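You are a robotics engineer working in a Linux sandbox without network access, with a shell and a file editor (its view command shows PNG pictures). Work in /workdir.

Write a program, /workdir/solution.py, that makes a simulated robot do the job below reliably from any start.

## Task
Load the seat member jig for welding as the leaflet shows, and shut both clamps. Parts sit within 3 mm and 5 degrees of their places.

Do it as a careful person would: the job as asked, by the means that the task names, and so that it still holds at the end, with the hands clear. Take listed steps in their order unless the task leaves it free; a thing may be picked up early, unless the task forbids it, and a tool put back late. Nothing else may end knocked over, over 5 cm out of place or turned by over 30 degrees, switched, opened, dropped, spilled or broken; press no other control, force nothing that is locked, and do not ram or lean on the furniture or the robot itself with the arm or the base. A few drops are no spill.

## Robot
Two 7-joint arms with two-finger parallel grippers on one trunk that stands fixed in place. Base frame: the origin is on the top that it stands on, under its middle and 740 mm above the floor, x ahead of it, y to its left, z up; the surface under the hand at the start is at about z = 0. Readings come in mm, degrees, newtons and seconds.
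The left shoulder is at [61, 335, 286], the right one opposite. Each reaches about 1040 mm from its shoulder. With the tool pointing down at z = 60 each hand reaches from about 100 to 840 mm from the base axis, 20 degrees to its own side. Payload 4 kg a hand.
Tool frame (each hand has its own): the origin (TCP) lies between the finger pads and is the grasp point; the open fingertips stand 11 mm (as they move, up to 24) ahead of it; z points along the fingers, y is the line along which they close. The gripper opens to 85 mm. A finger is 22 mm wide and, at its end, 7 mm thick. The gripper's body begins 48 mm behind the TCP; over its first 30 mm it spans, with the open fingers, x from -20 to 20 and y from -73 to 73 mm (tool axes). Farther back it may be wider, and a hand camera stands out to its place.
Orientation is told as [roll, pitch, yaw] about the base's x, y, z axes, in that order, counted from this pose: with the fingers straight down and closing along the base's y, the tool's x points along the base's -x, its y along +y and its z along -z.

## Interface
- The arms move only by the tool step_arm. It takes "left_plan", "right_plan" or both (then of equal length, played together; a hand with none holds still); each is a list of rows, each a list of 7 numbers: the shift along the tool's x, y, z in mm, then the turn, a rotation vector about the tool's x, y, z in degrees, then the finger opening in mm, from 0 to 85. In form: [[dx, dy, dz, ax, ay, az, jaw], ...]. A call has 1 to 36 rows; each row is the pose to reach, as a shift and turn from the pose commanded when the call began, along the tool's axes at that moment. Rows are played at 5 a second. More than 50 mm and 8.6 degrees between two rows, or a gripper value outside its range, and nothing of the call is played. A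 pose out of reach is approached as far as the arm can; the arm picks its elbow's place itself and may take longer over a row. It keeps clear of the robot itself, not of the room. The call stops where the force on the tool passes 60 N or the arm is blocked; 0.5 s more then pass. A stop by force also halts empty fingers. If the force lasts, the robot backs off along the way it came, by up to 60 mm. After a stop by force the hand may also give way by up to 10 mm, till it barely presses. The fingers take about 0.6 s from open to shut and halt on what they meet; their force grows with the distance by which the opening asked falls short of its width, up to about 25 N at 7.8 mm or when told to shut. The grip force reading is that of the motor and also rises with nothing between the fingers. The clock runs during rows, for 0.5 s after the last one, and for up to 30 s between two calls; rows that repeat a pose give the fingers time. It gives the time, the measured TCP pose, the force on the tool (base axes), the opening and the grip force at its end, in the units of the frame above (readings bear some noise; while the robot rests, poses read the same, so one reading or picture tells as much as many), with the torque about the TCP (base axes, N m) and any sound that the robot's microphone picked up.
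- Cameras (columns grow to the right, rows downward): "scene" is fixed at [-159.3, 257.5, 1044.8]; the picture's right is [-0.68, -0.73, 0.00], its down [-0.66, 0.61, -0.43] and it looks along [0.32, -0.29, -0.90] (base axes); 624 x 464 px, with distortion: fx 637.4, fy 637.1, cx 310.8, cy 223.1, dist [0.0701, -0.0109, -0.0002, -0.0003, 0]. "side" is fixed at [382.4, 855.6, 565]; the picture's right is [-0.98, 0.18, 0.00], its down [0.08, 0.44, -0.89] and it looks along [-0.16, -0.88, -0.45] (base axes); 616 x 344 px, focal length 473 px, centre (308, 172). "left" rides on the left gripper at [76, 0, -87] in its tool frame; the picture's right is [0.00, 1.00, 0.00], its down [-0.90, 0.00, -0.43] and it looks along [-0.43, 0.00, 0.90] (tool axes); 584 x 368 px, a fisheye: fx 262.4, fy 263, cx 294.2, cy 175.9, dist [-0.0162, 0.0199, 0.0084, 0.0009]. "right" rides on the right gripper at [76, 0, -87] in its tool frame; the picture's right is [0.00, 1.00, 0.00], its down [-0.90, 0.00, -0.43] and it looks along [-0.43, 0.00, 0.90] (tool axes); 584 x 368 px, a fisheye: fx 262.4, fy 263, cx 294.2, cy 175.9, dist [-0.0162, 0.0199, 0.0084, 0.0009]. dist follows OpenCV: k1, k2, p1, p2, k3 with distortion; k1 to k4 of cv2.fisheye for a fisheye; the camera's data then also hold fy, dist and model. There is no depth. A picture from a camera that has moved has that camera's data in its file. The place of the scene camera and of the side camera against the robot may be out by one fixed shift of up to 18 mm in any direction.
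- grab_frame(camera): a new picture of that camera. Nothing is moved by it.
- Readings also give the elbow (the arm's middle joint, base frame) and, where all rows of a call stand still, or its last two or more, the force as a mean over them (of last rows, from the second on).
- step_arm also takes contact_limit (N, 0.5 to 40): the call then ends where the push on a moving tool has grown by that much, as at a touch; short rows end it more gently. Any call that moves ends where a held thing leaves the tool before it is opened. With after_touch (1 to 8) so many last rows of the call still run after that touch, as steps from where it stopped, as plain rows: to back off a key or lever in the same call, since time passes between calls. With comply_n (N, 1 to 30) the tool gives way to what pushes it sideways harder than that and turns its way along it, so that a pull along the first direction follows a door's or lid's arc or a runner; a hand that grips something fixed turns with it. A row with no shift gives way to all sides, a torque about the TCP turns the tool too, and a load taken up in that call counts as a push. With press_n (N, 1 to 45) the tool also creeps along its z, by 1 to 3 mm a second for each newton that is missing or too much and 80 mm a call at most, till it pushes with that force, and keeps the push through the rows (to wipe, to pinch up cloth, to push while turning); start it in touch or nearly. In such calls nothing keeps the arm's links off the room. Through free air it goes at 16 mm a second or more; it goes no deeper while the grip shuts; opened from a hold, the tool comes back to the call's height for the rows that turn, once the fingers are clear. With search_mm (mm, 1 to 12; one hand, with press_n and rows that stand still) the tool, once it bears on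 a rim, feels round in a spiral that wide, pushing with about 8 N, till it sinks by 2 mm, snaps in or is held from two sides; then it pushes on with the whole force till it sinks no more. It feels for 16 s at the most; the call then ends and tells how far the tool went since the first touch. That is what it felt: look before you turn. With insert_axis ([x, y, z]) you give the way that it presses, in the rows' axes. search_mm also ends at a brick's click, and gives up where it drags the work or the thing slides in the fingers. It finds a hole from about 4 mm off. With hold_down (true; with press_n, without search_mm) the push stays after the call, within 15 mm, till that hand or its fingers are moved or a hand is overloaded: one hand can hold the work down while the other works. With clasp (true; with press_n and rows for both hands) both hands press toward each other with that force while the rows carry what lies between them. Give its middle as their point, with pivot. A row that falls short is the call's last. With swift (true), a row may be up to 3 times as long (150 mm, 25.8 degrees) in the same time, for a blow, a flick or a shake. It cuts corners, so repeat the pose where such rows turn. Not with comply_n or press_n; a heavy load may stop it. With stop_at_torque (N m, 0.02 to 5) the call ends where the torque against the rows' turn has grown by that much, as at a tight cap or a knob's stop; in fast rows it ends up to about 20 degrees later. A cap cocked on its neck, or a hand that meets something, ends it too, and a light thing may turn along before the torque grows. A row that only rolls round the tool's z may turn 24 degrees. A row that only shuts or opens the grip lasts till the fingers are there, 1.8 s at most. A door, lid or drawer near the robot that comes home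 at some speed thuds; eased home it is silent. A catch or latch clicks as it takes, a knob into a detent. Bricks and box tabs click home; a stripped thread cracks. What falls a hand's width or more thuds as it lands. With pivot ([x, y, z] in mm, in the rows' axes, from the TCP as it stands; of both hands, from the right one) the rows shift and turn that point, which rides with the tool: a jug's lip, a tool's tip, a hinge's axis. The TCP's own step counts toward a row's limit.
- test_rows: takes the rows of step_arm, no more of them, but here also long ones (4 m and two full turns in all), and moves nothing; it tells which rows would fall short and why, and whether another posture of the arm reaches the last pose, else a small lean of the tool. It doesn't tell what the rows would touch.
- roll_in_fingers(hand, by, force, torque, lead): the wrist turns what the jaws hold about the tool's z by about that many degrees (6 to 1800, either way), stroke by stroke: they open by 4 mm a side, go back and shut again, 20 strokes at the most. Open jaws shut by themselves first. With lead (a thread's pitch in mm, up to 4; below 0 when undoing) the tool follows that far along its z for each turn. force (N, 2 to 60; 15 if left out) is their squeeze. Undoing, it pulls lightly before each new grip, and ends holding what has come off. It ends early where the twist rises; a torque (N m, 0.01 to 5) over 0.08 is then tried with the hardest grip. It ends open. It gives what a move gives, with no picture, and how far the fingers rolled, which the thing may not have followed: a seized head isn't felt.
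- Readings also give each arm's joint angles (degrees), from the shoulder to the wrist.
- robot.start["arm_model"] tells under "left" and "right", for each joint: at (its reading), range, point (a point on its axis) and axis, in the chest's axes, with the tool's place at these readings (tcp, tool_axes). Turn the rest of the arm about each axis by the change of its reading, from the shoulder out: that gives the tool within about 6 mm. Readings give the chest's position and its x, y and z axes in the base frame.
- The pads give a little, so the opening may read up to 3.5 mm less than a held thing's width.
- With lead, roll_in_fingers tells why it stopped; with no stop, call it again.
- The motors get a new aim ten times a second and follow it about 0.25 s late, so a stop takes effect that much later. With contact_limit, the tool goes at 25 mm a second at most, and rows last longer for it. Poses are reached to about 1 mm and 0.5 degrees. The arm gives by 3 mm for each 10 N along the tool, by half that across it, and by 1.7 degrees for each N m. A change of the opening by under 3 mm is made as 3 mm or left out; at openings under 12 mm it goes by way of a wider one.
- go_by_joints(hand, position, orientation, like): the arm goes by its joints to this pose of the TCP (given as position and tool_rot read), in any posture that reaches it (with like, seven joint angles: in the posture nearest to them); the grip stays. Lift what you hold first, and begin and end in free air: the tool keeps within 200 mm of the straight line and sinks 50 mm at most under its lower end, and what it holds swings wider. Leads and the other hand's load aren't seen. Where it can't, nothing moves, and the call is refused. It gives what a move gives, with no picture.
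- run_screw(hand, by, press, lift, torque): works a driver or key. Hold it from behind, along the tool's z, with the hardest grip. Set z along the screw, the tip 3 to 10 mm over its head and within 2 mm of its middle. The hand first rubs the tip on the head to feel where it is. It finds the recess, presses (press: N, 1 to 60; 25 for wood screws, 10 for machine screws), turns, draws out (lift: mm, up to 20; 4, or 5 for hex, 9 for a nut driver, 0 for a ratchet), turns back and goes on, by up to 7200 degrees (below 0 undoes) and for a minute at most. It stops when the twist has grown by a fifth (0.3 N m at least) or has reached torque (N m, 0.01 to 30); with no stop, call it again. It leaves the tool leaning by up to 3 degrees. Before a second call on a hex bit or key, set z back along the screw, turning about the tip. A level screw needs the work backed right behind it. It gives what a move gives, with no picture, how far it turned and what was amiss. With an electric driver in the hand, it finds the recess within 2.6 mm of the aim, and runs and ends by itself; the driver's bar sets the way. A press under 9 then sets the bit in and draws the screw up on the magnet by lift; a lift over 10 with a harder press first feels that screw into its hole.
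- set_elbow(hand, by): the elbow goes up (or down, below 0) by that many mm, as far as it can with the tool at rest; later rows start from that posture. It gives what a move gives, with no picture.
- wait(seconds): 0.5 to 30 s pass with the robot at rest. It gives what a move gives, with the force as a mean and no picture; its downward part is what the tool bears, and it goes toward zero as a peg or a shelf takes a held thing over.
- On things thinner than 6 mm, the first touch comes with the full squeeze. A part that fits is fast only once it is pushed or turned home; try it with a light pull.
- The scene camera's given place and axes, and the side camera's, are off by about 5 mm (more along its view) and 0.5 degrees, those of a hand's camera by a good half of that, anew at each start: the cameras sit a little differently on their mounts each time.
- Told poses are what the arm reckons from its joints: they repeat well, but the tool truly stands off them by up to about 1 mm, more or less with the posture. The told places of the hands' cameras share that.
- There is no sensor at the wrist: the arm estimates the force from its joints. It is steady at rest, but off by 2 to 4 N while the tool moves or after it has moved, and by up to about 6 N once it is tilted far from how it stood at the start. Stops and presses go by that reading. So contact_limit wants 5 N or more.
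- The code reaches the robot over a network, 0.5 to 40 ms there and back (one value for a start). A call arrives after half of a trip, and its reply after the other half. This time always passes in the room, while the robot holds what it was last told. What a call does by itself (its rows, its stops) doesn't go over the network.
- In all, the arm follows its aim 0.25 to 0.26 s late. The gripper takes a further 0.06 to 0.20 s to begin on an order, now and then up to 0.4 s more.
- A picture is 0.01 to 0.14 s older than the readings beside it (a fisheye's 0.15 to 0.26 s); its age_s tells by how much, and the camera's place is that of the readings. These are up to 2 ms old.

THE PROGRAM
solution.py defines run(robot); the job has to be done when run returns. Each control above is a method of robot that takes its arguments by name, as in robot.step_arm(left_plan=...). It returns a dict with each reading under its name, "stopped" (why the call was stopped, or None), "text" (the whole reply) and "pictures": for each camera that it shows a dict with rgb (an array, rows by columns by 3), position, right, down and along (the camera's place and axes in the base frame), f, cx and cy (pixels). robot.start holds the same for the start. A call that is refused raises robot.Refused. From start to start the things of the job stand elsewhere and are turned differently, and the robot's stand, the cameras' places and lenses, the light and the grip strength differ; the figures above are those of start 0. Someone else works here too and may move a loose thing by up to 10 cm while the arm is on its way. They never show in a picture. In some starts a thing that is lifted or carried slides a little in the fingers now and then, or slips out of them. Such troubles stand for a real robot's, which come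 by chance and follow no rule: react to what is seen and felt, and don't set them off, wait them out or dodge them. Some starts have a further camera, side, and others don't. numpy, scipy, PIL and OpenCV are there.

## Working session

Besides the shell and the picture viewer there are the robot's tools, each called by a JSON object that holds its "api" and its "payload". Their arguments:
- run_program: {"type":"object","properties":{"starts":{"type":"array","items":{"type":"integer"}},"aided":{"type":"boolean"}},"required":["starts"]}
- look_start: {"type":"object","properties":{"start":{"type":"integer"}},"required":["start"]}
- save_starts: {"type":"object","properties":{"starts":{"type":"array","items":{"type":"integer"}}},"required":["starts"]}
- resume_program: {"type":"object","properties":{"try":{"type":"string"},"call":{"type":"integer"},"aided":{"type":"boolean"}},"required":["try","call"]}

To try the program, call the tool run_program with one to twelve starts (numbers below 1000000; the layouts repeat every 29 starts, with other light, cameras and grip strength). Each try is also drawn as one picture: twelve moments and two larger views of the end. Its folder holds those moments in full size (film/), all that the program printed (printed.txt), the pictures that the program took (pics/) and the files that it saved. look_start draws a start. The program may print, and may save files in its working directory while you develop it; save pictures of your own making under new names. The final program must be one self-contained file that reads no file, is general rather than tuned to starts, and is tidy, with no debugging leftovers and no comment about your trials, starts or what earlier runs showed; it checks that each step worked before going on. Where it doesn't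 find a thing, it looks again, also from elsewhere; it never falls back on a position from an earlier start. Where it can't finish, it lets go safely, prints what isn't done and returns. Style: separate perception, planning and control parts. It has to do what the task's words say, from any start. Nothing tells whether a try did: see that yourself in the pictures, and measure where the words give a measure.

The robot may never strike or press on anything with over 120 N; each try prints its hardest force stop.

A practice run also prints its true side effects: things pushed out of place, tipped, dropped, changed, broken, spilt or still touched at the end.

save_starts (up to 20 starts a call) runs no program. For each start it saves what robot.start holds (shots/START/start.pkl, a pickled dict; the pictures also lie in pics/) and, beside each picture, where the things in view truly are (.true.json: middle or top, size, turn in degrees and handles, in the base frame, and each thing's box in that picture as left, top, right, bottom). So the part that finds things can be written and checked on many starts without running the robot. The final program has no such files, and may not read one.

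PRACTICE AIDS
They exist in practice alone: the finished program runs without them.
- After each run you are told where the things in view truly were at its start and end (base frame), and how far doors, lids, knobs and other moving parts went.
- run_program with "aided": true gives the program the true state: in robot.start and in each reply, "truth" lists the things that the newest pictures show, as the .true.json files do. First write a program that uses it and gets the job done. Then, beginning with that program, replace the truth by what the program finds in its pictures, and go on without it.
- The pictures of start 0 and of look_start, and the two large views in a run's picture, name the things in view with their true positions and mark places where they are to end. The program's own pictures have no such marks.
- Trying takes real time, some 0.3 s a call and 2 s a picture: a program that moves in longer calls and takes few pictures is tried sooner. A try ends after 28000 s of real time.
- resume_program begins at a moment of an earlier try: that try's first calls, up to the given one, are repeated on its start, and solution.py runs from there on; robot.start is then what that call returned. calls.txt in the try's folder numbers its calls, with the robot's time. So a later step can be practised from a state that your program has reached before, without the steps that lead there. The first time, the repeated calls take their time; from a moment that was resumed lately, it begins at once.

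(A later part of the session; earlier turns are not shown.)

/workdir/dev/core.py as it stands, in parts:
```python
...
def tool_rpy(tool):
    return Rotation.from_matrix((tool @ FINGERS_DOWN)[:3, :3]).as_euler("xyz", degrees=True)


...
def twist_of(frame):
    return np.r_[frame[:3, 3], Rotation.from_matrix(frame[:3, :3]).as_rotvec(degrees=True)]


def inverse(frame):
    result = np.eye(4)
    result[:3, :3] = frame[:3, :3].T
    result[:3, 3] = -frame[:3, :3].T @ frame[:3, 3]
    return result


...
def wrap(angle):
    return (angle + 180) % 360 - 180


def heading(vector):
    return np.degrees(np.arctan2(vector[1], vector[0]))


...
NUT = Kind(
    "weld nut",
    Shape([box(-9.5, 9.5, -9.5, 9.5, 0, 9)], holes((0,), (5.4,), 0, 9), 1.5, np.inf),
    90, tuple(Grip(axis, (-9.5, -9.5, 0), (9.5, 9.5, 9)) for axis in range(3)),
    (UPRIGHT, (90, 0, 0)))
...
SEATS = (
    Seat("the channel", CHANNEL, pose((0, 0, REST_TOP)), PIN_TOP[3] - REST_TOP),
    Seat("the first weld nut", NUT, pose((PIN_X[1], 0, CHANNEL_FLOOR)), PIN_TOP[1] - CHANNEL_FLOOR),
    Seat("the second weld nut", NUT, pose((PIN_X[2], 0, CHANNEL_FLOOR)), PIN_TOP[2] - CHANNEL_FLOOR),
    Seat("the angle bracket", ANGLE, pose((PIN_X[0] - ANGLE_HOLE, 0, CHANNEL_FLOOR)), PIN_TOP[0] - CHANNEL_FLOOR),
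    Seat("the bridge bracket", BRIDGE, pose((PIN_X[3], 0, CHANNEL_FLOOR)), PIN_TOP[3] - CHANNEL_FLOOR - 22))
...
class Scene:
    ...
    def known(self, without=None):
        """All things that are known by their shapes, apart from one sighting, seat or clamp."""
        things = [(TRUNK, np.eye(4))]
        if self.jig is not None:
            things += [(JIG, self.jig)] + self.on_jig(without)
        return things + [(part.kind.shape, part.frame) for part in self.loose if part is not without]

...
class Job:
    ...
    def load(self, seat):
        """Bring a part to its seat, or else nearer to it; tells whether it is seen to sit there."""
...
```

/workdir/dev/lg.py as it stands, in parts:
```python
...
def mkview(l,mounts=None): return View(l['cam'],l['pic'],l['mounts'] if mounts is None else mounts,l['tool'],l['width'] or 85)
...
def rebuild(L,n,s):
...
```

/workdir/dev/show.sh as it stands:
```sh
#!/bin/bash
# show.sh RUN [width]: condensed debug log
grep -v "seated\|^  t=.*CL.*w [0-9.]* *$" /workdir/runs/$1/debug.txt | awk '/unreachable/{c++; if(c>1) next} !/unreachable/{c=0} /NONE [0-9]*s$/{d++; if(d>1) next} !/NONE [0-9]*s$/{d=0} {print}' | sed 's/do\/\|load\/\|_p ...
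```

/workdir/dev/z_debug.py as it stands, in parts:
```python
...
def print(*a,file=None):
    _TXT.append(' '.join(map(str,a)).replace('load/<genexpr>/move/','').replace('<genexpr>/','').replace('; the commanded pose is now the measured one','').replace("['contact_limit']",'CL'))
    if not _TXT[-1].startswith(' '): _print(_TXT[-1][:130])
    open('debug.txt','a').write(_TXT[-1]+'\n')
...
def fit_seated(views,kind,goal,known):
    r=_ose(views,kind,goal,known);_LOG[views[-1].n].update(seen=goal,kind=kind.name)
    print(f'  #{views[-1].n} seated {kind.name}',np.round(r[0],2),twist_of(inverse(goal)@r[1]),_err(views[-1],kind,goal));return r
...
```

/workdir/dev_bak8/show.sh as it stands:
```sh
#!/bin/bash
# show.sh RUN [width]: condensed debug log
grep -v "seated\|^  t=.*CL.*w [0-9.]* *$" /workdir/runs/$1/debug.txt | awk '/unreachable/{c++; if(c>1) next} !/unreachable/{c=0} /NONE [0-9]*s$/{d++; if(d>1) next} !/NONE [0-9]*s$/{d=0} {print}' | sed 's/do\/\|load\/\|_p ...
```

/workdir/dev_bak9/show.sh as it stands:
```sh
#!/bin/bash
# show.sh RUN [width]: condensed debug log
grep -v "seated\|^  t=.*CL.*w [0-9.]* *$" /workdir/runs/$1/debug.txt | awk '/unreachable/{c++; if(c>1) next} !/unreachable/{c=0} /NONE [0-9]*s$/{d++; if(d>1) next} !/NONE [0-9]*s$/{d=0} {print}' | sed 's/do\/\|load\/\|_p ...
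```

{"api": "run_program", "payload": {"starts": [103,105,107,108,111,112], "aided": true}}

```text
start 103: the program ran to its end; ended at 635 s after 372 calls; force stops 0; side effects: none; picture: runs/027_start103/film.png
truly, at the start (base frame, mm): pressed channel middle [138.0, 41.0, 8.0], turned -80.0 degrees; dark angle bracket middle [325.0, 274.0, 21.0], turned -24.0 degrees; gold bridge bracket middle [59.0, -185.0, 13.0], turned -34.0 degrees; large weld nut middle [149.0, 298.0, 5.0], turned -65.0 degrees; large weld nut middle [196.0, 249.0, 5.0], turned 38.0 degrees; leaflet middle [490.0, 99.0, 133.0], turned -89.0 degrees; leaflet middle [464.0, 640.0, 133.0], turned -90.0 degrees; red hold-down clamp middle [285.0, 210.0, 74.0], turned to 95.0 degrees (shut 0.0, open 95.0); yellow hold-down clamp middle [285.0, -209.0, 75.0], turned to 95.0 degrees (shut 0.0, open 95.0); red scrap tray middle [205.0, 490.0, 14.0], turned -90.0 degrees
truly, at the end (base frame, mm): pressed channel middle [285.0, 0.0, 44.0], turned -90.0 degrees; dark angle bracket middle [285.0, 98.0, 60.0], turned -90.0 degrees; gold bridge bracket middle [284.0, -72.0, 51.0], turned -90.0 degrees; large weld nut middle [285.0, -2.0, 43.0], turned 0.0 degrees; large weld nut middle [285.0, 36.0, 43.0], turned 0.0 degrees; yellow hold-down clamp middle [285.0, -160.0, 102.0], turned to 0.2 degrees (shut 0.0, open 95.0); red hold-down clamp middle [285.0, 161.0, 103.0], turned to -0.0 degrees (shut 0.0, open 95.0); leaflet middle [499.0, 99.0, 133.0], turned -91.0 degrees
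truly, parts that move: red hold-down clamp turns from 0 (shut) to 95 (open) degrees: 95 at the start, -0 to 95 on the way, -0 at the end; yellow hold-down clamp turns from 0 (shut) to 95 (open) degrees: 95 at the start, 0.2 to 95 on the way, 0.2 at the end
INJECTED drop of weld nut at [-23. -29. 129.]
the fingers didn't get hold of the angle bracket
INJECTED drop of angle bracket at [-157.   23.  240.]
The jig is loaded and both clamps are shut.
cpu 109 longest 16

start 105: the program ran to its end; ended at 833 s after 487 calls; force stops 0; side effects: none; picture: runs/027_start105/film.png
truly, at the start (base frame, mm): pressed channel middle [516.0, 299.0, 8.0], turned 43.0 degrees; dark angle bracket middle [399.0, 21.0, 21.0], turned -19.0 degrees; gold bridge bracket middle [767.0, 419.0, 13.0], turned 53.0 degrees; large weld nut middle [244.0, 100.0, 5.0], turned 136.0 degrees; large weld nut middle [273.0, 155.0, 5.0], turned 144.0 degrees; leaflet middle [347.0, 611.0, 133.0], turned 49.0 degrees; yellow hold-down clamp middle [583.0, 561.0, 75.0], turned to 95.0 degrees (shut 0.0, open 95.0); red hold-down clamp middle [287.0, 265.0, 74.0], turned to 95.0 degrees (shut 0.0, open 95.0); red scrap tray middle [145.0, 11.0, 14.0], turned 45.0 degrees; copper crown middle [194.0, -110.0, 11.0], turned 45.0 degrees
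truly, at the end (base frame, mm): pressed channel middle [435.0, 414.0, 44.0], turned 45.0 degrees; dark angle bracket middle [366.0, 344.0, 60.0], turned 45.0 degrees; gold bridge bracket middle [486.0, 465.0, 51.0], turned -135.0 degrees; large weld nut middle [410.0, 388.0, 43.0], turned 135.0 degrees; large weld nut middle [437.0, 415.0, 43.0], turned 135.0 degrees; yellow hold-down clamp middle [548.0, 526.0, 102.0], turned to 0.2 degrees (shut 0.0, open 95.0); leaflet middle [347.0, 611.0, 133.0], turned 49.0 degrees; red hold-down clamp middle [321.0, 300.0, 103.0], turned to -0.0 degrees (shut 0.0, open 95.0)
truly, parts that move: yellow hold-down clamp turns from 0 (shut) to 95 (open) degrees: 95 at the start, 0.2 to 95 on the way, 0.2 at the end; red hold-down clamp turns from 0 (shut) to 95 (open) degrees: 95 at the start, -0 to 95 on the way, -0 at the end
the channel is no longer where it was
INJECTED drop of angle bracket at [-78. -18. 153.]
lifting the angle bracket was stopped
INJECTED drop of bridge bracket at [ 77. -75. 131.]
lifting the bridge bracket was stopped
The jig is loaded and both clamps are shut.
cpu 193 longest 22

start 107: the program ran to its end; ended at 1661 s after 788 calls; force stops 0; side effects: none; picture: runs/027_start107/film.png
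truly, at the start (base frame, mm): pressed channel middle [542.0, 273.0, 8.0], turned 14.0 degrees; dark angle bracket middle [417.0, 111.0, 21.0], turned -49.0 degrees; gold bridge bracket middle [645.0, 509.0, 13.0], turned -88.0 degrees; large weld nut middle [184.0, 212.0, 5.0], turned -66.0 degrees; large weld nut middle [280.0, 96.0, 5.0], turned -44.0 degrees; leaflet middle [369.0, 642.0, 133.0], turned 43.0 degrees; yellow hold-down clamp middle [583.0, 561.0, 75.0], turned to 95.0 degrees (shut 0.0, open 95.0); red hold-down clamp middle [287.0, 265.0, 74.0], turned to 95.0 degrees (shut 0.0, open 95.0); copper crown middle [194.0, -110.0, 11.0], turned 45.0 degrees; red scrap tray middle [145.0, 11.0, 14.0], turned 45.0 degrees; burnt pin middle [100.0, -196.0, 35.0], turned 45.0 degrees
truly, at the end (base frame, mm): pressed channel middle [435.0, 413.0, 44.0], turned 45.0 degrees; dark angle bracket middle [365.0, 345.0, 60.0], turned 45.0 degrees; gold bridge bracket middle [486.0, 464.0, 51.0], turned -135.0 degrees; large weld nut middle [409.0, 388.0, 43.0], turned 135.0 degrees; large weld nut middle [436.0, 415.0, 43.0], turned 45.0 degrees; yellow hold-down clamp middle [548.0, 526.0, 102.0], turned to 0.1 degrees (shut 0.0, open 95.0); leaflet middle [369.0, 642.0, 133.0], turned 43.0 degrees; red hold-down clamp middle [321.0, 300.0, 103.0], turned to -0.0 degrees (shut 0.0, open 95.0)
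truly, parts that move: yellow hold-down clamp turns from 0 (shut) to 95 (open) degrees: 95 at the start, 0.1 to 95 on the way, 0.1 at the end; red hold-down clamp turns from 0 (shut) to 95 (open) degrees: 95 at the start, -0 to 95 on the way, -0 at the end
INJECTED drop of weld nut at [-57. -16. 129.]
there is no way for the weld nut
the right hand was stopped on its way: stopped in row 9 (right hand): the held thing left the tool
the fingers didn't get hold of the weld nut
INJECTED drop of angle bracket at [-113.  -43.  175.]
The jig is loaded and both clamps are shut.
cpu 631 longest 19

start 108: the program ran to its end; ended at 733 s after 444 calls; force stops 0; side effects: none; picture: runs/027_start108/film.png
truly, at the start (base frame, mm): pressed channel middle [79.0, -223.0, 8.0], turned 179.0 degrees; dark angle bracket middle [72.0, 96.0, 21.0], turned 91.0 degrees; gold bridge bracket middle [143.0, -52.0, 13.0], turned 58.0 degrees; large weld nut middle [253.0, 139.0, 5.0], turned 43.0 degrees; large weld nut middle [180.0, 225.0, 5.0], turned -160.0 degrees; red hold-down clamp middle [285.0, 110.0, 74.0], turned to 95.0 degrees (shut 0.0, open 95.0); leaflet middle [479.0, -200.0, 133.0], turned -95.0 degrees; yellow hold-down clamp middle [285.0, -309.0, 75.0], turned to 95.0 degrees (shut 0.0, open 95.0); leaflet middle [464.0, 540.0, 133.0], turned -90.0 degrees; red scrap tray middle [205.0, 390.0, 14.0], turned -90.0 degrees
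truly, at the end (base frame, mm): pressed channel middle [285.0, -101.0, 44.0], turned -90.0 degrees; dark angle bracket middle [285.0, -2.0, 60.0], turned -90.0 degrees; gold bridge bracket middle [285.0, -173.0, 51.0], turned -90.0 degrees; large weld nut middle [285.0, -102.0, 43.0], turned -180.0 degrees; large weld nut middle [285.0, -64.0, 43.0], turned 180.0 degrees; yellow hold-down clamp middle [285.0, -260.0, 102.0], turned to 0.0 degrees (shut 0.0, open 95.0); leaflet middle [479.0, -200.0, 133.0], turned -95.0 degrees; red hold-down clamp middle [285.0, 61.0, 103.0], turned to 0.0 degrees (shut 0.0, open 95.0); white pin middle [91.0, 616.0, 35.0], turned -90.0 degrees; burnt pin middle [91.0, 568.0, 35.0], turned -90.0 degrees; leaflet middle [464.0, 540.0, 133.0], turned -90.0 degrees; copper crown middle [85.0, 440.0, 11.0], turned -90.0 degrees
truly, parts that move: red hold-down clamp turns from 0 (shut) to 95 (open) degrees: 95 at the start, 0 to 95 on the way, 0 at the end; yellow hold-down clamp turns from 0 (shut) to 95 (open) degrees: 95 at the start, -0 to 95 on the way, 0 at the end
INJECTED drop of weld nut at [-54. -19. 172.]
the weld nut doesn't go down to its place
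INJECTED drop of angle bracket at [-107.  -30.  160.]
The jig is loaded and both clamps are shut.
cpu 93 longest 17

start 111: the program ran to its end; ended at 712 s after 422 calls; force stops 0; side effects: none; picture: runs/027_start111/film.png
truly, at the start (base frame, mm): pressed channel middle [158.0, -102.0, 8.0], turned -93.0 degrees; dark angle bracket middle [76.0, 99.0, 21.0], turned 158.0 degrees; gold bridge bracket middle [192.0, -393.0, 13.0], turned -114.0 degrees; large weld nut middle [336.0, 190.0, 5.0], turned -123.0 degrees; large weld nut middle [198.0, 263.0, 5.0], turned -104.0 degrees; leaflet middle [492.0, -81.0, 133.0], turned -95.0 degrees; yellow hold-down clamp middle [285.0, -309.0, 75.0], turned to 95.0 degrees (shut 0.0, open 95.0); red hold-down clamp middle [285.0, 110.0, 74.0], turned to 95.0 degrees (shut 0.0, open 95.0)
truly, at the end (base frame, mm): pressed channel middle [285.0, -100.0, 44.0], turned -90.0 degrees; dark angle bracket middle [285.0, -1.0, 60.0], turned -89.0 degrees; gold bridge bracket middle [285.0, -172.0, 51.0], turned -90.0 degrees; large weld nut middle [285.0, -102.0, 43.0], turned 0.0 degrees; large weld nut middle [285.0, -64.0, 43.0], turned 91.0 degrees; yellow hold-down clamp middle [285.0, -260.0, 102.0], turned to -0.0 degrees (shut 0.0, open 95.0); leaflet middle [492.0, -81.0, 133.0], turned -95.0 degrees; red hold-down clamp middle [285.0, 61.0, 103.0], turned to -0.0 degrees (shut 0.0, open 95.0); leaflet middle [464.0, 540.0, 133.0], turned -90.0 degrees; copper crown middle [85.0, 440.0, 11.0], turned -90.0 degrees
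truly, parts that move: yellow hold-down clamp turns from 0 (shut) to 95 (open) degrees: 95 at the start, -0 to 95 on the way, -0 at the end; red hold-down clamp turns from 0 (shut) to 95 (open) degrees: 95 at the start, 0 to 95 on the way, -0 at the end
INJECTED drop of channel at [ 21. -20. 229.]
INJECTED drop of weld nut at [-85. -32. 142.]
The jig is loaded and both clamps are shut.
cpu 70 longest 14

start 112: the program ran to its end; ended at 704 s after 445 calls; force stops 0; side effects: none; picture: runs/027_start112/film.png
truly, at the start (base frame, mm): pressed channel middle [554.0, 205.0, 8.0], turned 87.0 degrees; dark angle bracket middle [309.0, 173.0, 21.0], turned 175.0 degrees; gold bridge bracket middle [662.0, 599.0, 13.0], turned 118.0 degrees; large weld nut middle [433.0, 88.0, 5.0], turned -9.0 degrees; large weld nut middle [191.0, 244.0, 5.0], turned -117.0 degrees; leaflet middle [332.0, 607.0, 133.0], turned 41.0 degrees; yellow hold-down clamp middle [583.0, 561.0, 75.0], turned to 95.0 degrees (shut 0.0, open 95.0); red hold-down clamp middle [287.0, 265.0, 74.0], turned to 95.0 degrees (shut 0.0, open 95.0); copper crown middle [194.0, -110.0, 11.0], turned 45.0 degrees; red scrap tray middle [145.0, 11.0, 14.0], turned 45.0 degrees
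truly, at the end (base frame, mm): pressed channel middle [435.0, 414.0, 44.0], turned 45.0 degrees; dark angle bracket middle [366.0, 344.0, 60.0], turned 45.0 degrees; gold bridge bracket middle [486.0, 464.0, 51.0], turned 45.0 degrees; large weld nut middle [436.0, 415.0, 43.0], turned -135.0 degrees; large weld nut middle [409.0, 388.0, 43.0], turned -167.0 degrees; yellow hold-down clamp middle [548.0, 526.0, 102.0], turned to -0.0 degrees (shut 0.0, open 95.0); leaflet middle [332.0, 607.0, 133.0], turned 41.0 degrees; red hold-down clamp middle [321.0, 300.0, 103.0], turned to 0.2 degrees (shut 0.0, open 95.0)
truly, parts that move: yellow hold-down clamp turns from 0 (shut) to 95 (open) degrees: 95 at the start, -0 to 95 on the way, -0 at the end; red hold-down clamp turns from 0 (shut) to 95 (open) degrees: 95 at the start, 0.2 to 95 on the way, 0.2 at the end
lifting the weld nut was stopped
lifting the angle bracket was stopped
INJECTED drop of angle bracket at [-122.  -37.  169.]
the bridge bracket has left the fingers
The jig is loaded and both clamps are shut.
cpu 133 longest 16
```

```bash
cd /workdir; cat runs/027_start112/debug.txt | sed 's/do\/\|load\/\|_pl \|_dl\/\|_ap\/\|_sh\/\|line_to\///g; s/bracket //; s/  */ /g' | cut -c1-180 | grep -v "^ t=.*CL.*w [0-9.]* *$" | tail -75
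```

```text
 #22 confirm weld nut [ 0.4 -0. -0. 0. -0. -0.9] 0.77
 #23 gripped weld nut [0.3 0.1 0. 0. 0. 0. ] true-est [-0.1 -0.6 0.5] tilt 0 support 0.79
 t=151 take/left [] [433.1 88.4 83.9] [-0.2 -0.1 81.2] F [ 0.5 -0.1 -0.6] w 0.0 stopped in row 7 (left hand): the held thing left the tool
lifting the weld nut was stopped
 #[24, 25] finds [('weld ', 0, [-235.0, -230.0, 4.0], 0.75)] true {((-35.0, -1.0, 43.0), 0), ((-235.0, -230.0, 5.0), 180)}
 #[26, 27, 28] confirm_find ('weld ', 0, [-235.0, -230.0, 4.0], 0.78)
 approach weld nut entry 19 goal tilt 0 4 left axis 0 skew 0 gap 41.0 [ -0. -0. 128.] [ 0. 0. 135.] 1s
 #29 confirm weld nut [-0.1 0. -0. 0. -0. -0.6] 0.88
 #30 gripped weld nut [-0.1 0.5 0. 0. -0. -0. ] true-est [ 0.6 -0.5 0.6] tilt 179 support 0.72
 #31 held weld nut change [ 0.3 -0. 0. -0. -1. 0. ] support 0.71 true-est [ 0.4 -0.6 0.1] tilt 179
 #32 held weld nut change [ 0.2 -0. -0.5 0. -0.4 -0. ] support 0.81 true-est [ 0.8 -0.2 0.7] tilt 179
 #33 seated weld nut 0.83 [0.1 0. 0. 0. 0. 2.6] true-est [ 1.2 0.4 -0.2] tilt 180
 approach angle entry 24 goal tilt 0 1 left axis 0 skew 0 gap 24.7 [ 0. 0. 85.] [ -0. -0. -45.] 4s
 #34 confirm angle [-0.1 0.2 -0. -0. 0. -0.1] 0.82
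 #35 gripped angle [ 0.5 -0.3 -0.1 0. -0. -0.1] true-est [-0.4 -0.4 0.3] tilt 0 support 0.77
 t=251 take/left [] [281.4 175.2 103.6] [ 0.2 0.1 84.7] F [-0.4 0.5 -1.9] w 0.0 stopped in row 8 (left hand): the held thing left the tool
lifting the angle was stopped
 #[36, 37] finds [('angle', 0, [-261.0, -90.0, 21.0], 0.79)] true {((-261.0, -90.0, 21.0), 0)}
 #[38, 39, 40] confirm_find ('angle', 0, [-261.0, -90.0, 21.0], 0.84)
 approach angle entry 24 goal tilt 0 1 left axis 0 skew 0 gap 24.7 [ 0. -6. 111.] [ -0. -6. -45.] 3s
 #41 confirm angle [-0.1 -0. -0. 0. 0. -0.6] 0.8
 #42 gripped angle [ 0.5 -0.5 -0.1 -0. -0. 0.3] true-est [-0.5 -0.2 0.4] tilt 0 support 0.83
INJECTED drop of angle at [-122. -37. 169.]
 #43 seated angle 0.45 [ 0.1 -0.3 0. -0. 0. 0.5] true-est [ 160. -162.8 -38.5] tilt 0
 #44 seated angle 0.38 [-0.2 0. -0. -0. 0. 3.2] true-est [ 160. -162.8 -38.5] tilt 0
 #45 seated angle 0.48 [-0.5 -0.5 -0.2 -0.3 0.1 0. ] true-est [ 160. -162.8 -38.5] tilt 0
 #[46, 47] finds [('angle', 0, [-100.0, -229.0, 21.0], 0.8)] true {((-100.0, -228.0, 21.0), 0)}
 #[48, 49, 50] confirm_find ('angle', 0, [-100.0, -229.0, 21.0], 0.87)
 approach angle entry 24 goal tilt 0 1 left axis 0 skew 0 gap 24.7 [ -0. 0. -155.] [ 0. 0. 135.] 3s
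 #51 confirm angle [-0.1 0.2 -0. -0. -0. -0.1] 0.8
 #52 gripped angle [0.1 0.2 0. 0. 0. 0.3] true-est [0.9 0.3 0.3] tilt 0 support 0.88
 #53 held angle change [ 0.2 -0. 0.2 -0. 0.1 -0.3] support 0.88 true-est [0.7 0.1 0.7] tilt 0
 #54 held angle change [-0.4 0. -2.6 -0.4 2.1 -0.5] support 0.76 true-est [ 0.5 0.5 -1.8] tilt 0
 #55 seated angle 0.84 [ 0.3 0.1 -0. 0.1 -0.1 -0.3] true-est [1. 0.2 0.5] tilt 0
 approach bridge entry 20 goal tilt 0 2 left axis 0 skew 0 gap 70.0 [ -0. -0. -152.] [ 0. 0. 135.] 1s
 #56 confirm bridge [-0.6 0.5 -0. -0. -0. -0.2] 0.84
 #57 gripped bridge [-0.2 -0.3 -0.1 0. -0. 0. ] true-est [1. 0.2 0.9] tilt 0 support 0.87
 t=458 left [] [585. 378. 100.3] [ -0.2 0.1 135. ] F [ 0. -0.3 -1.3] w 0.0 stopped in row 21 (left hand): the held thing left the tool
 #58 held bridge change [-0. 0. 0. 0. 0. 0.] support 0.17 true-est [ 136. -106.4 -78.5] tilt 0
the bridge has left the fingers
 #59 seated bridge 0.29 [ 0. -1. -0.1 0.1 -0. -2.2] true-est [ 135.8 -107.1 -37.9] tilt 0
 #60 seated bridge 0.22 [-0.1 1.6 -0.1 -0.2 0. -1.3] true-est [ 135.8 -107.1 -37.9] tilt 0
 #61 seated bridge 0.35 [-0. 0.5 -0. -0. -0. -0.6] true-est [ 135.8 -107.1 -37.9] tilt 0
 #[62, 63] finds [('bridg', 0, [91.0, -171.0, 12.0], 0.84)] true {((92.0, -172.0, 13.0), 0)}
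 #[64, 65, 66] confirm_find ('bridg', 0, [91.0, -171.0, 12.0], 0.8)
 approach bridge entry 20 goal tilt 0 2 left axis 0 skew 0 gap 70.0 [ -0. -0. 132.] [ 0. 0. 135.] 1s
 #67 confirm bridge [ 0.1 0.5 -0. -0. -0. -0.1] 0.78
 #68 gripped bridge [-0.3 0.1 -0. 0. 0. 0.1] true-est [ 0.5 -0.3 1.1] tilt 0 support 0.82
 #69 held bridge change [ 0.1 -0.6 -0.1 -0.1 -0.2 0.1] support 0.91 true-est [ 0.4 -0.5 0.4] tilt 0
 #70 held bridge change [ 0.2 0.2 0. 0. -0.6 0.1] support 0.9 true-est [ 0.8 -0.1 0.5] tilt 0
 #71 seated bridge 0.76 [-0.2 -0.1 -0.1 0. -0.2 -0.1] true-est [ 0.8 -0.1 0.1] tilt 0
 #72 seated weld nut 0.68 [ 0.4 0.1 -0. 0. 0. 1.7] true-est [ 0.1 0.3 -0.2] tilt 0
 #73 seated weld nut 0.79 [ 0.2 -0.3 0. 0. 0. -3.6] true-est [ 0.1 0.3 -0.2] tilt 0
 approach weld nut entry 19 goal tilt 0 1 left axis 1 skew 0 gap 31.0 [ -0. -0. -139.] [ 0. -0. -135.] 1s
 SHORT inspect/square_up/set_jaws left [409.3 387.6 67.4] [ -0. -0. -138.6] [5.3 0.3] [-20.1 29.5 -14.2 121.7 14.4 30.3 -46.4] ["left joints allow a turn about the tool's z of: [28
 SHORT inspect/square_up/line_to left [408.9 387.7 67.4] [ 0. -0. -135.] [5.5 0.7] [-19.8 29.4 -13.6 121.7 13.4 30.2 -48. ] ["left joints allow a turn about the tool's z of: [280.0
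 SHORT inspect/square_up/line_to left [410.2 388.9 121.9] [ -0. 0.1 -135.7] [9.7 0.8] [-21.8 24.2 -15.7 119.4 9.9 37.7 -45.4] ["left joints allow a turn about the tool's z of: [280
 #74 seated weld nut 0.74 [-0. -0.3 -0. 0. -0. -7.5] true-est [ 1.1 0.3 -0.2] tilt 0
 approach weld nut entry 19 goal tilt 0 1 left axis 1 skew 0 gap 31.0 [ 0. -0. 38.] [-0. 0. 45.] 1s
 SHORT inspect/square_up/set_jaws left [409.1 387.5 67.4] [ 0. -0. 37.5] [6.5 0.4] [-49. 44.5 -59.6 120.8 54.8 48.3 97.5] ["left joints allow a turn about the tool's z of: [90.0, -
 SHORT inspect/square_up/line_to left [408.9 387.7 67.4] [-0. 0. 45.] [6.6 0.7] [-48.8 43.5 -58.1 121. 53.6 46.6 92.1] ["left joints allow a turn about the tool's z of: [100.0, -36
 SHORT inspect/square_up/line_to left [409.7 388.2 123.2] [-0.1 -0.2 44.4] [12.6 0.7] [-52.6 40. -63.5 118.9 47. 51.3 97.1] ["left joints allow a turn about the tool's z of: [100.0
 #75 seated weld nut 0.81 [ 0.3 0.2 0. 0. 0. -32.2] true-est [ 0.1 0.3 -0.2] tilt 0
 #72 seated weld nut 0.83 [ 0.2 -0.2 -0. 0. -0. -0. ] true-est [ 0.2 0.4 -0.2] tilt 180
 #73 seated weld nut 0.85 [-0. -0.5 0.1 0. 0. 0.2] true-est [ 0.2 0.4 -0.2] tilt 180
 SHORT shut/swing/pull right [290.6 269.3 142.2] [ 0. 5.3 -135. ] [7.8 1.2] [ 58.6 52.1 -26.5 59.5 25.6 67.5 -38.6] ["right joints allow a turn about the tool's z of: [170.0, -230.
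 t=659 shut/swing/pull/right CL [300.5 278.6 149.7] [ 0.1 2.1 -135.1] F [ 5.7 -0.4 8.4] w 15.9 heard: click
 SHORT shut/swing/pull/line_to right [299.9 278.5 203. ] [ 0. 2.4 -135. ] [8.1 0.8] [ 60.4 54.4 -26.6 44.5 22.6 83.5 -34. ] ["right joints allow a turn about the tool's z of: [160.
 #79 lever -1.21 [('red', 0.2), ('yel', 95.0)]
 t=696 shut/swing/pull/left CL [570.8 549.8 147.5] [ 0.1 -0.6 -134.7] F [10.8 7. -3.9] w 15.9 heard: click
 SHORT shut/swing/pull left [566.7 546. 147.4] [ 0. -1.3 -134.9] [5.6 0.7] [-35.6 43.9 -22.6 75. 16.7 64.9 -33.8] ["left joints allow a turn about the tool's z of: [240.0, -190.0]"
 SHORT shut/swing/pull/line_to left [571.1 550.3 202.5] [ 0.1 -0.6 -134.7] [6. 0.6] [-35.2 40.5 -22.8 70.4 14.8 73. -32.5] ["left joints allow a turn about the tool's z of: [230.0,
 #80 lever -1.31 [('yel', -0.0), ('red', 0.2)]
The jig is loaded and both clamps are shut.
cpu 133 longest 16
```

```bash
cd /workdir; dev/show.sh 027_start103 200 | tail -48
```

```text
 #20 confirm weld nut [-0.3 -0.7 -0. 0. -0. 3.1] 0.83
 #21 gripped weld nut [ 0.3 0. 0. -0. -0. 0. ] true-est [ 0. -0.5 0.5] tilt 0 support 0.61
 #22 held weld nut change [ 0.2 -0. -0.5 0. -0.5 -0. ] support 0.73 true-est [-0. -0.3 -0.3] tilt 0
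 #23 held weld nut change [ 0.1 -0. 0.2 0. -0.3 -0. ] support 0.77 true-est [ 0.2 -0.5 -0.4] tilt 0
 approach weld nut entry 19 goal tilt 0 4 right axis 1 skew 0 gap 41.0 [ -0. -18. -160.] [ 0. -18. -0.] 0s
 #25 confirm weld nut [-1.2 -1.6 -0. 0. 0. 4.7] 0.86
 #26 gripped weld nut [-1.1 0. 0.1 -0. -0. -0. ] true-est [1. 0.8 0.3] tilt 0 support 0.75
INJECTED drop of weld nut at [-23. -29. 129.]
 #[27, 28] finds [('weld ', 0, [-101.0, -196.0, 4.0], 0.82), ('weld ', 90, [109.0, 127.0, 10.0], 0.64)] true {((-36.0, -0.0, 43.0), 0), ((-101.0, -195.0, 5.0), 0)}
 #[29, 30, 31] confirm_find ('weld ', 0, [-100.0, -195.0, 5.0], 0.8)
 approach weld nut entry 19 goal tilt 0 4 right axis 0 skew 0 gap 41.0 [ -0. 0. -129.] [ -0. -0. 180.] 1s
 #32 confirm weld nut [ 0.2 -0.3 -0. -0. -0. 0.8] 0.79
 #33 gripped weld nut [-0.1 -0.1 0. 0. -0. -0. ] true-est [ 1.2 -0.5 -0.3] tilt 0 support 0.66
 #34 held weld nut change [-0.2 0. -0.3 0. 0.4 -0. ] support 0.78 true-est [ 0.2 -0.1 -1. ] tilt 0
 #35 held weld nut change [-0.2 -0. 0.2 -0. 0.4 0. ] support 0.67 true-est [ 0.1 -0.2 -1.2] tilt 0
 approach angle entry 24 goal tilt 0 1 NONE 2s
 approach angle entry 0 goal tilt 0 12 right axis 0 skew -36 gap 25.771366066002035 [ 0. -0. 31.] [-0. 0. 30.] 4s
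 #37 confirm angle [ 0.3 0.6 -0. -0. 0. 0.1] 0.8
 #38 gripped angle NONE true-est [17.3 9.9 0.2] tilt 0 support 0.3
the fingers didn't get hold of the angle bracket
 #[39, 40] finds [('angle', 0, [-285.0, 56.0, 21.0], 0.68), ('angle', 90, [-458.0, 105.0, 29.0], 0.52)] true {((-285.0, 57.0, 21.0), 0)}
 #[41, 42, 43] confirm_find ('angle', 0, [-285.0, 56.0, 21.0], 0.79)
 approach angle entry 24 goal tilt 0 1 right axis 0 skew 0 gap 24.7 [ -0. 18. -149.] [ -0. 18. 180.] 2s
 #44 confirm angle [ 0.4 -0.4 -0. 0. -0. -0.2] 0.82
 #45 gripped angle [ 0. -0.6 -0. 0. -0. 0.5] true-est [ 1.2 -0.5 -0.1] tilt 0 support 0.88
INJECTED drop of angle at [-157. 23. 240.]
 #[46, 47] finds [('angle', 0, [-284.0, 82.0, 21.0], 0.77)] true {((-284.0, 82.0, 21.0), 0)}
 #[48, 49, 50] confirm_find ('angle', 0, [-284.0, 81.0, 21.0], 0.81)
 approach angle entry 24 goal tilt 0 1 right axis 0 skew 0 gap 24.7 [ -0. -24. 8.] [ 0. -24. -0.] 2s
 #51 confirm angle [-0.1 0.3 -0. 0. -0. -0.3] 0.88
 #52 gripped angle [0. 0. 0. 0. 0. 0.] true-est [0.4 0.4 0.1] tilt 0 support 0.88
 #53 held angle change [ 0.2 0.6 0.1 -0.4 0.3 0.4] support 0.8 true-est [ 0.4 -0.5 0.4] tilt 0
 #54 held angle change [-0.2 0.2 -0.3 0.3 -0.1 0.1] support 0.91 true-est [ 0.3 -1.1 0.3] tilt 0
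 approach bridge entry 20 goal tilt 0 2 left axis 0 skew 0 gap 70.0 [ 0. 0. -124.] [ -0. -0. 180.] 1s
 #56 confirm bridge [-0.9 -0.3 0. 0. 0. -0.4] 0.75
 #57 gripped bridge [ 0.4 0. 0.2 -0. 0. 0.1] true-est [-0.6 -0.4 0.5] tilt 0 support 0.79
 #58 held bridge change [ 0.4 -0.2 -0. -0.2 -0.8 0.2] support 0.81 true-est [-0.1 -0.4 0.6] tilt 0
 #59 held bridge change [ 0.1 0.2 0.6 0.1 -1. 0.1] support 0.87 true-est [-0.9 -0.1 0.6] tilt 0
 SHORT shut/swing/pull right [285.1 203.3 142.2] [ -0. -2.6 -90. ] [8.6 1.3] [63.6 46.4 -8.1 66.8 7.7 71. 17.7] ["right joints allow a turn about the tool's z of: [230.0, -180.0]"]
 SHORT shut/swing/pull right [285.1 187.6 147.4] [ -0. -1.3 -90. ] [6.3 1.1] [62. 43.7 -9.1 72.2 7. 64.9 18.5] ["right joints allow a turn about the tool's z of: [230.0, -180.0]"]
 t=583 shut/swing/pull/right CL [284.7 192.3 147.9] [ 0.2 1.4 -89.6] F [ 0.2 22.1 -1.6] w 16.0 heard: click
 SHORT shut/swing/pull right [285.1 180. 148.6] [ -0. -0.6 -90. ] [12.3 2.1] [62.3 42.3 -7.7 74.8 5.5 62. 19.9] ["right joints allow a turn about the tool's z of: [230.0, -190.0]", 'heard: click']
 SHORT shut/swing/pull/line_to right [284.5 190.9 202.9] [ 0.2 1.4 -89.6] [10.3 1.9] [62. 39.4 -7.9 70.4 5.6 70.9 19.9] ["right joints allow a turn about the tool's z of: [230.0, -180.0]"]
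 #63 lever -0.86 [('red', -0.0), ('yel', 95.0)]
 t=624 shut/swing/pull/left CL [ 284.8 -202.9 141.6] [ 0. -3.1 89.9] F [-0.1 0.9 -0.7] w 0.0 stopped in row 6 (left hand): the held thing left the tool heard: click
 #64 lever 1.79 [('yel', 0.2), ('red', -0.0)]
The jig is loaded and both clamps are shut.
cpu 109 longest 16
```

```bash
cd /workdir; grep -A3 "approach weld nut entry 19 goal tilt 0 1" runs/027_start112/debug.txt | cut -c1-420; echo; cat runs/02[2-7]*/debug.txt | grep SHORT | sed 's/.*\] \(\["\|\[\x27\)/\1/' | sed 's/[-0-9.]\+/N/g' | sort | uniq -c | sort -rn | head; echo; cat runs/02[2-7]*/debug.txt | grep SHORT | awk '{print $2}' | sed 's/do\/\|load\/\|_pl\|_dl\/\|_ap\/\|_sh\/\|_si\///g' | sort | uniq -c | sort -rn | head -20
```

```text
  approach weld nut entry 19 goal tilt 0 1 left axis 1 skew 0 gap 31.0 [  -0.   -0. -139.] [   0.   -0. -135.] 1s
  t=581 do/inspect/square_up/line_to/_pl left CL [409.2 387.6  69.4] [   0.1    0.  -138.5] F [-1.2  0.6  4.4] w 31.1 
  SHORT do/inspect/square_up/set_jaws left [409.3 387.6  67.4] [  -0.    -0.  -138.6] [5.3 0.3] [-20.1  29.5 -14.2 121.7  14.4  30.3 -46.4] ["left joints allow a turn about the tool's z of: [280.0, -210.0]"]
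  SHORT do/inspect/square_up/line_to left [408.9 387.7  67.4] [   0.   -0. -135.] [5.5 0.7] [-19.8  29.4 -13.6 121.7  13.4  30.2 -48. ] ["left joints allow a turn about the tool's z of: [280.0, -210.0]"]
--
  approach weld nut entry 19 goal tilt 0 1 left axis 1 skew 0 gap 31.0 [ 0. -0. 38.] [-0.  0. 45.] 1s
  t=602 do/inspect/square_up/line_to/_pl left CL [409.3 387.1  69.3] [-0.1 -0.2 37.7] F [-1.  -0.1  4.4] w 31.4 
  SHORT do/inspect/square_up/set_jaws left [409.1 387.5  67.4] [ 0.  -0.  37.5] [6.5 0.4] [-49.   44.5 -59.6 120.8  54.8  48.3  97.5] ["left joints allow a turn about the tool's z of: [90.0, -360.0]"]
  SHORT do/inspect/square_up/line_to left [408.9 387.7  67.4] [-0.  0. 45.] [6.6 0.7] [-48.8  43.5 -58.1 121.   53.6  46.6  92.1] ["left joints allow a turn about the tool's z of: [100.0, -360.0]"]

     53 ["right joints allow a turn about the tool's z of: [N, N]"]
     38 ["left joints allow a turn about the tool's z of: [N, N]"]
     19 ["right joints allow a turn about the tool's z of: [N, N]", 'heard: click']
     10 ["left joints allow a turn about the tool's z of: [N, N]", 'heard: click']

     76 shut/swing/pull
     27 shut/swing/pull/line_to
      6 inspect/square_up/line_to
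      2 take/set_jaws
      2 take/line_to
      2 inspect/square_up/set_jaws
      1 turn_over/_to/take_over/use/untangle/go/travel
      1 recover/set_down/go/travel
      1 rearrange/move/deliver/go/travel
      1 rearrange/move/approach/use/go/travel
      1 _lg/let_go/put_down_here/line_to
```

```bash
cd /workdir/dev; cat > t55.py <<'E'
from lg import *
L=pickle.load(open('/workdir/runs/027_start103/log.pkl','rb'))
last=None
for n,l in enumerate(L):
    T=[t for t in l['truth'] or [] if 'leaflet' in t['name'] and t['centre'][1]<300]
    if T:
        c=tuple(T[0]['centre'])
        if c!=last: print(n,l['t'],l['tag'],c);last=c
        else: prev=n
for n in range(36,54): print(n,round(L[n]['t']),L[n]['cam'],L[n]['tag'][-40:],L[n]['tool'][:3,3].round(),tool_rpy(L[n]['tool']).round(),[t['centre'] for t in L[n]['truth'] or [] if 'leaflet' in t['name']])
E
python t55.py; grep -n "square_up" -B3 -A3 ../runs/027_start112/calls.txt | head; sed -n 1,5p ../runs/027_start112/calls.txt
```

```text
0 0.0 do/take_stock/find_jig (490.0, 99.0, 133.0)
46 395.7 do/load/search/_si/sightings/look_round/look_at (499.0, 99.0, 133.0)
36 269 right do/load [285.  -3. 112.] [   0.   -0. -180.] [[490.0, 99.0, 133.0], [464.0, 640.0, 133.0]]
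37 296 right load/rearrange/<genexpr>/move/take/claim [339. 250. 107.] [ 0.  0. 31.] [[490.0, 99.0, 133.0], [464.0, 640.0, 133.0]]
38 302 right do/load/rearrange/<genexpr>/move/take [339. 251.  53.] [ 0.  0. 31.] [[490.0, 99.0, 133.0], [464.0, 640.0, 133.0]]
39 311 right /search/_si/sightings/look_round/look_at [324. 275. 213.] [-0. -0. 30.] [[490.0, 99.0, 133.0], [464.0, 640.0, 133.0]]
40 319 right /search/_si/sightings/look_round/look_at [324. 275. 213.] [   0.   -0. -135.] [[490.0, 99.0, 133.0], [464.0, 640.0, 133.0]]
41 330 right do/load/search/look_round/look_at [328. 293. 136.] [  0. -15. -30.] [[490.0, 99.0, 133.0], [464.0, 640.0, 133.0]]
42 335 right do/load/search/look_round/look_at [309. 254. 127.] [  0. -30.  45.] [[490.0, 99.0, 133.0], [464.0, 640.0, 133.0]]
43 348 right do/load/search/look_round/look_at [334. 298. 136.] [ -0.   0. 120.] [[490.0, 99.0, 133.0], [464.0, 640.0, 133.0]]
44 374 right do/load/<genexpr>/move/take/claim [337. 250. 101.] [  -0.   18. -149.] [[490.0, 99.0, 133.0], [464.0, 640.0, 133.0]]
45 380 right do/load/<genexpr>/move/take [352. 259.  49.] [  -0.   18. -149.] [[490.0, 99.0, 133.0], [464.0, 640.0, 133.0]]
46 396 right /search/_si/sightings/look_round/look_at [304. 186. 213.] [  -0.   -0. -165.] [[499.0, 99.0, 133.0], [464.0, 640.0, 133.0]]
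47 401 right /search/_si/sightings/look_round/look_at [290. 238. 206.] [  0. -15. -75.] [[499.0, 99.0, 133.0], [464.0, 640.0, 133.0]]
48 418 right do/load/search/look_round/look_at [335. 253. 128.] [  0. -30.  45.] [[499.0, 99.0, 133.0], [464.0, 640.0, 133.0]]
49 422 right do/load/search/look_round/look_at [323. 296. 128.] [ -0. -30. -15.] [[499.0, 99.0, 133.0], [464.0, 640.0, 133.0]]
50 430 right do/load/search/look_round/look_at [329. 262. 127.] [   0.   15. -150.] [[499.0, 99.0, 133.0], [464.0, 640.0, 133.0]]
51 455 right do/load/<genexpr>/move/take/claim [343. 253.  96.] [  0. -24.   8.] [[499.0, 99.0, 133.0], [464.0, 640.0, 133.0]]
52 462 right do/load/<genexpr>/move/take [365. 257.  45.] [  0. -24.   7.] [[499.0, 99.0, 133.0], [464.0, 640.0, 133.0]]
53 473 right ad/<genexpr>/move/_dl/deliver/check_load [280.  72. 124.] [ -0. -24.  -0.] [[499.0, 99.0, 133.0], [464.0, 640.0, 133.0]]
1 0.1 s grab_frame
2 0.1 s grab_frame
3 0.2 s grab_frame
4 1.1 s step_arm
5 2.9 s test_rows
```

```bash
cd /workdir; cat dev/z_probe.py | head -30; cat dev/z_lies.py; grep -n "t=" runs/027_start112/debug.txt | head -8 | cut -c1-150; awk '$2>95 && $2<112' runs/027_start112/calls.txt | head -30
cd dev; cat > t56.py <<'E'
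from lg import *
import glob
rows=[]
for r in sorted(glob.glob('/workdir/runs/02[5-7]*/log.pkl'))+sorted(glob.glob('/workdir/runs/021*/log.pkl')):
    L=pickle.load(open(r,'rb'));ns=[n for n,l in enumerate(L) if l['tag'].endswith('inspect/look_round/look_at')]
    if not ns or not L[ns[0]]['truth']: continue
    for n in ns: L[n]['pic']['rgb']=cv2.imdecode(L[n]['pic']['rgb'],1)
    sc,R=rebuild(L,ns[-1],int(r.split('start')[1].split('/')[0]));V=[mkview(L[n],L[ns[-1]]['mounts']) for n in ns]
    for seat in SEATS[1:3]:
        goal=sc.jig@seat.place;T=[t for n in ns for t in L[n]['truth'] if 'nut' in t['name'] and np.linalg.norm(t['centre']-goal[:3,3])<9]
        if not T: continue
        key=[k for k in T[0] if 'turn' in k or 'yaw' in k][0]
        true=wrap(4*(T[0][key]-heading(goal[:3,0])))/4
        f=lambda vs:(lambda s,fr:(round(s,2),round(twist_of(inverse(goal)@fr)[5],1)))(*fit_seated(vs,NUT,goal,sc.known(seat)))
        print(r[14:26],round(true,1),[tuple(map(float,f([v]))) for v in V],tuple(map(float,f(V))),[round(np.linalg.norm(v.eye-goal[:3,3])) for v in V],flush=True)
E
python t56.py
```

```text
np.set_printoptions(precision=0, suppress=True, linewidth=200)
def run(robot):
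    print(sorted(robot.start))
    r=robot.wait(seconds=0.5)
    for h in HANDS: print(h,r[h+'_position'],r[h+'_tool_rot'],r[h+'_joint angles'],r[h+'_elbow'])
    robot.start.update({k:v for k,v in r.items() if k not in robot.start})
    b=Body(robot);a=b.arms['left']
    print('model elbow',a.reach.posture(a.aim[None]))
    g=a.reach.stance(a.reach.parked());print(a.stance,g)
    room=Room();room.heights[:]=0
    for route in itertools.islice(routes(a.reach,Space(room,[(TRUNK,np.eye(4))]),a.stance,g,85),3):
        print(route)
        p=subdivide(route,40,12)[1:]
        print(robot.test_rows(**a._rows(tools_along(p)))['text'])


def _all_lies(self, views):
    for kind in KINDS:
        self.add_loose(find_parts(views, kind, kind.lies, self.table_middle, TABLE_SPREAD, self.known(), self.lacking(kind)))
    print('  loose:',[_desc(self,p) for p in self.loose])
Scene.find_laid_out=_all_lies
4:  t=72 do/take/line_to/_pl left CL [553.2 205.4  21.8] [  0.    0.1 -93.2] F [-1.   0.3  0. ] w 80.3 
7:  t=88 do/_dl/deliver/lower/line_to/_pl left CL [433.6 413.4 107.5] [  -0.1   -0.9 -134.8] F [-0.8 -0.5 -4.8] w 58.1 
8:  t=93 do/_dl/deliver/lower/line_to/_pl left CL [434.7 413.5  57.8] [  -0.1   -0.5 -134.8] F [-1.3  0.  -2.4] w 58.1 
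13:  t=112 do/take/line_to/_pl left CL [195.  241.6  28.8] [  0.2 -24.2 152.2] F [-0.6 -0.4  0.1] w 41.4 
16:  t=128 do/_dl/deliver/lower/line_to/_pl left CL [411.6 384.3  92.2] [ -0.2 -23.5 135. ] F [-0.4  0.   0.2] w 18.9 
17:  t=130 do/_dl/deliver/lower/line_to/_pl left CL [412.4 384.6  67.3] [ -0.2 -23.5 135.1] F [-0.5  0.3  0.5] w 18.9 
22:  t=145 do/take/line_to/_pl left CL [432.9  88.4  26. ] [-0.1 -0.1 81.2] F [ 0.4 -0.9 -1.3] w 41.1 
24:  t=151 do/take/line_to/_pl left [] [433.1  88.4  83.9] [-0.2 -0.1 81.2] F [ 0.5 -0.1 -0.6] w 0.0 stopped in row 7 (left hand): the held thing left
68 96.0 s step_arm
69 98.8 s step_arm
70 99.8 s wait
71 99.8 s grab_frame
72 100.8 s wait
73 101.6 s test_rows
74 101.8 s test_rows
75 105.1 s step_arm
76 106.8 s step_arm
77 107.8 s wait
78 107.8 s grab_frame
79 108.8 s step_arm
025_start111 0.0 [(0.83, -0.2), (0.76, 0.5)] (0.78, -0.2) [186, 187]
025_start111 0.0 [(0.85, 2.4), (0.76, -1.7)] (0.75, 1.5) [187, 186]
026_start101 0.1 [(0.6, 0.5), (0.7, 0.9)] (0.69, -0.4) [183, 184]
026_start101 0.1 [(0.72, -0.1), (0.89, 0.8)] (0.78, 0.8) [184, 183]
026_start102 0.9 [(0.71, 0.8), (0.79, 3.5)] (0.76, -0.5) [223, 181]
026_start102 -0.1 [(0.8, -2.6), (0.65, 0.4)] (0.7, 2.2) [223, 181]
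026_start104 0.0 [(0.71, -0.3), (0.84, -1.3)] (0.76, -0.9) [183, 183]
026_start104 -1.0 [(0.84, -0.4), (0.86, -0.8)] (0.77, -0.4) [183, 182]
026_start106 0.0 [(0.82, -0.1), (0.83, -0.4)] (0.82, -0.4) [181, 181]
026_start106 0.0 [(0.88, 1.7), (0.75, -0.5)] (0.82, 0.4) [181, 182]
026_start109 -1.0 [(0.74, 1.3), (0.75, -1.5)] (0.76, 0.8) [182, 284]
026_start109 0.0 [(0.83, -0.6), (0.79, 1.3)] (0.79, 0.0) [182, 284]
026_start110 0.0 [(0.73, 1.8), (0.78, 0.7)] (0.78, -0.2) [179, 179]
026_start110 0.0 [(0.79, -0.3), (0.85, -0.5)] (0.82, -0.4) [179, 179]
027_start103 0.0 [(0.83, -1.7), (0.71, 0.4)] (0.76, 0.0) [185, 184]
027_start103 0.0 [(0.8, 0.7), (0.6, -0.6)] (0.68, 0.2) [184, 185]
027_start105 0.0 [(0.79, 1.3), (0.78, -2.5)] (0.74, -2.1) [179, 180]
027_start105 0.0 [(0.78, -0.9), (0.87, 0.2)] (0.75, -0.2) [180, 179]
027_start107 -0.1 [(0.64, 0.3), (0.75, -1.9)] (0.75, -0.3) [178, 178]
027_start107 -0.1 [(0.81, -0.9), (0.8, 0.2)] (0.76, -0.8) [178, 179]
027_start108 0.0 [(0.88, 0.5), (0.62, 2.7)] (0.8, 1.4) [174, 173]
027_start108 0.0 [(0.8, -0.5), (0.89, 0.9)] (0.83, 0.1) [174, 173]
027_start111 1.0 [(0.7, -0.7), (0.75, 0.5)] (0.75, 1.3) [187, 186]
027_start111 0.0 [(0.79, 0.3), (0.79, 0.4)] (0.79, 0.4) [187, 186]
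027_start112 -0.0 [(0.68, 1.7), (0.79, -3.6)] (0.77, -2.1) [179, 180]
027_start112 -0.0 [(0.83, -0.0), (0.85, 0.2)] (0.82, -0.1) [180, 179]
021_start103 -0.0 [(0.84, -2.1), (0.69, 2.5)] (0.78, 0.8) [185, 184]
021_start103 -0.0 [(0.78, 0.7), (0.74, -0.8)] (0.78, 0.3) [184, 185]
021_start107 -0.0 [(0.72, -0.2), (0.77, 1.3)] (0.78, 0.8) [179, 178]
021_start107 -0.0 [(0.76, 0.3), (0.79, 0.0)] (0.75, 0.5) [179, 178]
021_start108 0.1 [(0.8, 0.1), (0.7, 3.2)] (0.76, -1.4) [173, 174]
021_start108 0.1 [(0.77, -0.8), (0.84, 1.9)] (0.77, 0.1) [173, 173]
021_start110 -1.0 [(0.73, 2.1), (0.8, -3.4)] (0.75, -0.3) [178, 179]
021_start110 -0.0 [(0.77, 0.8), (0.88, 1.0)] (0.81, 1.4) [178, 179]
```

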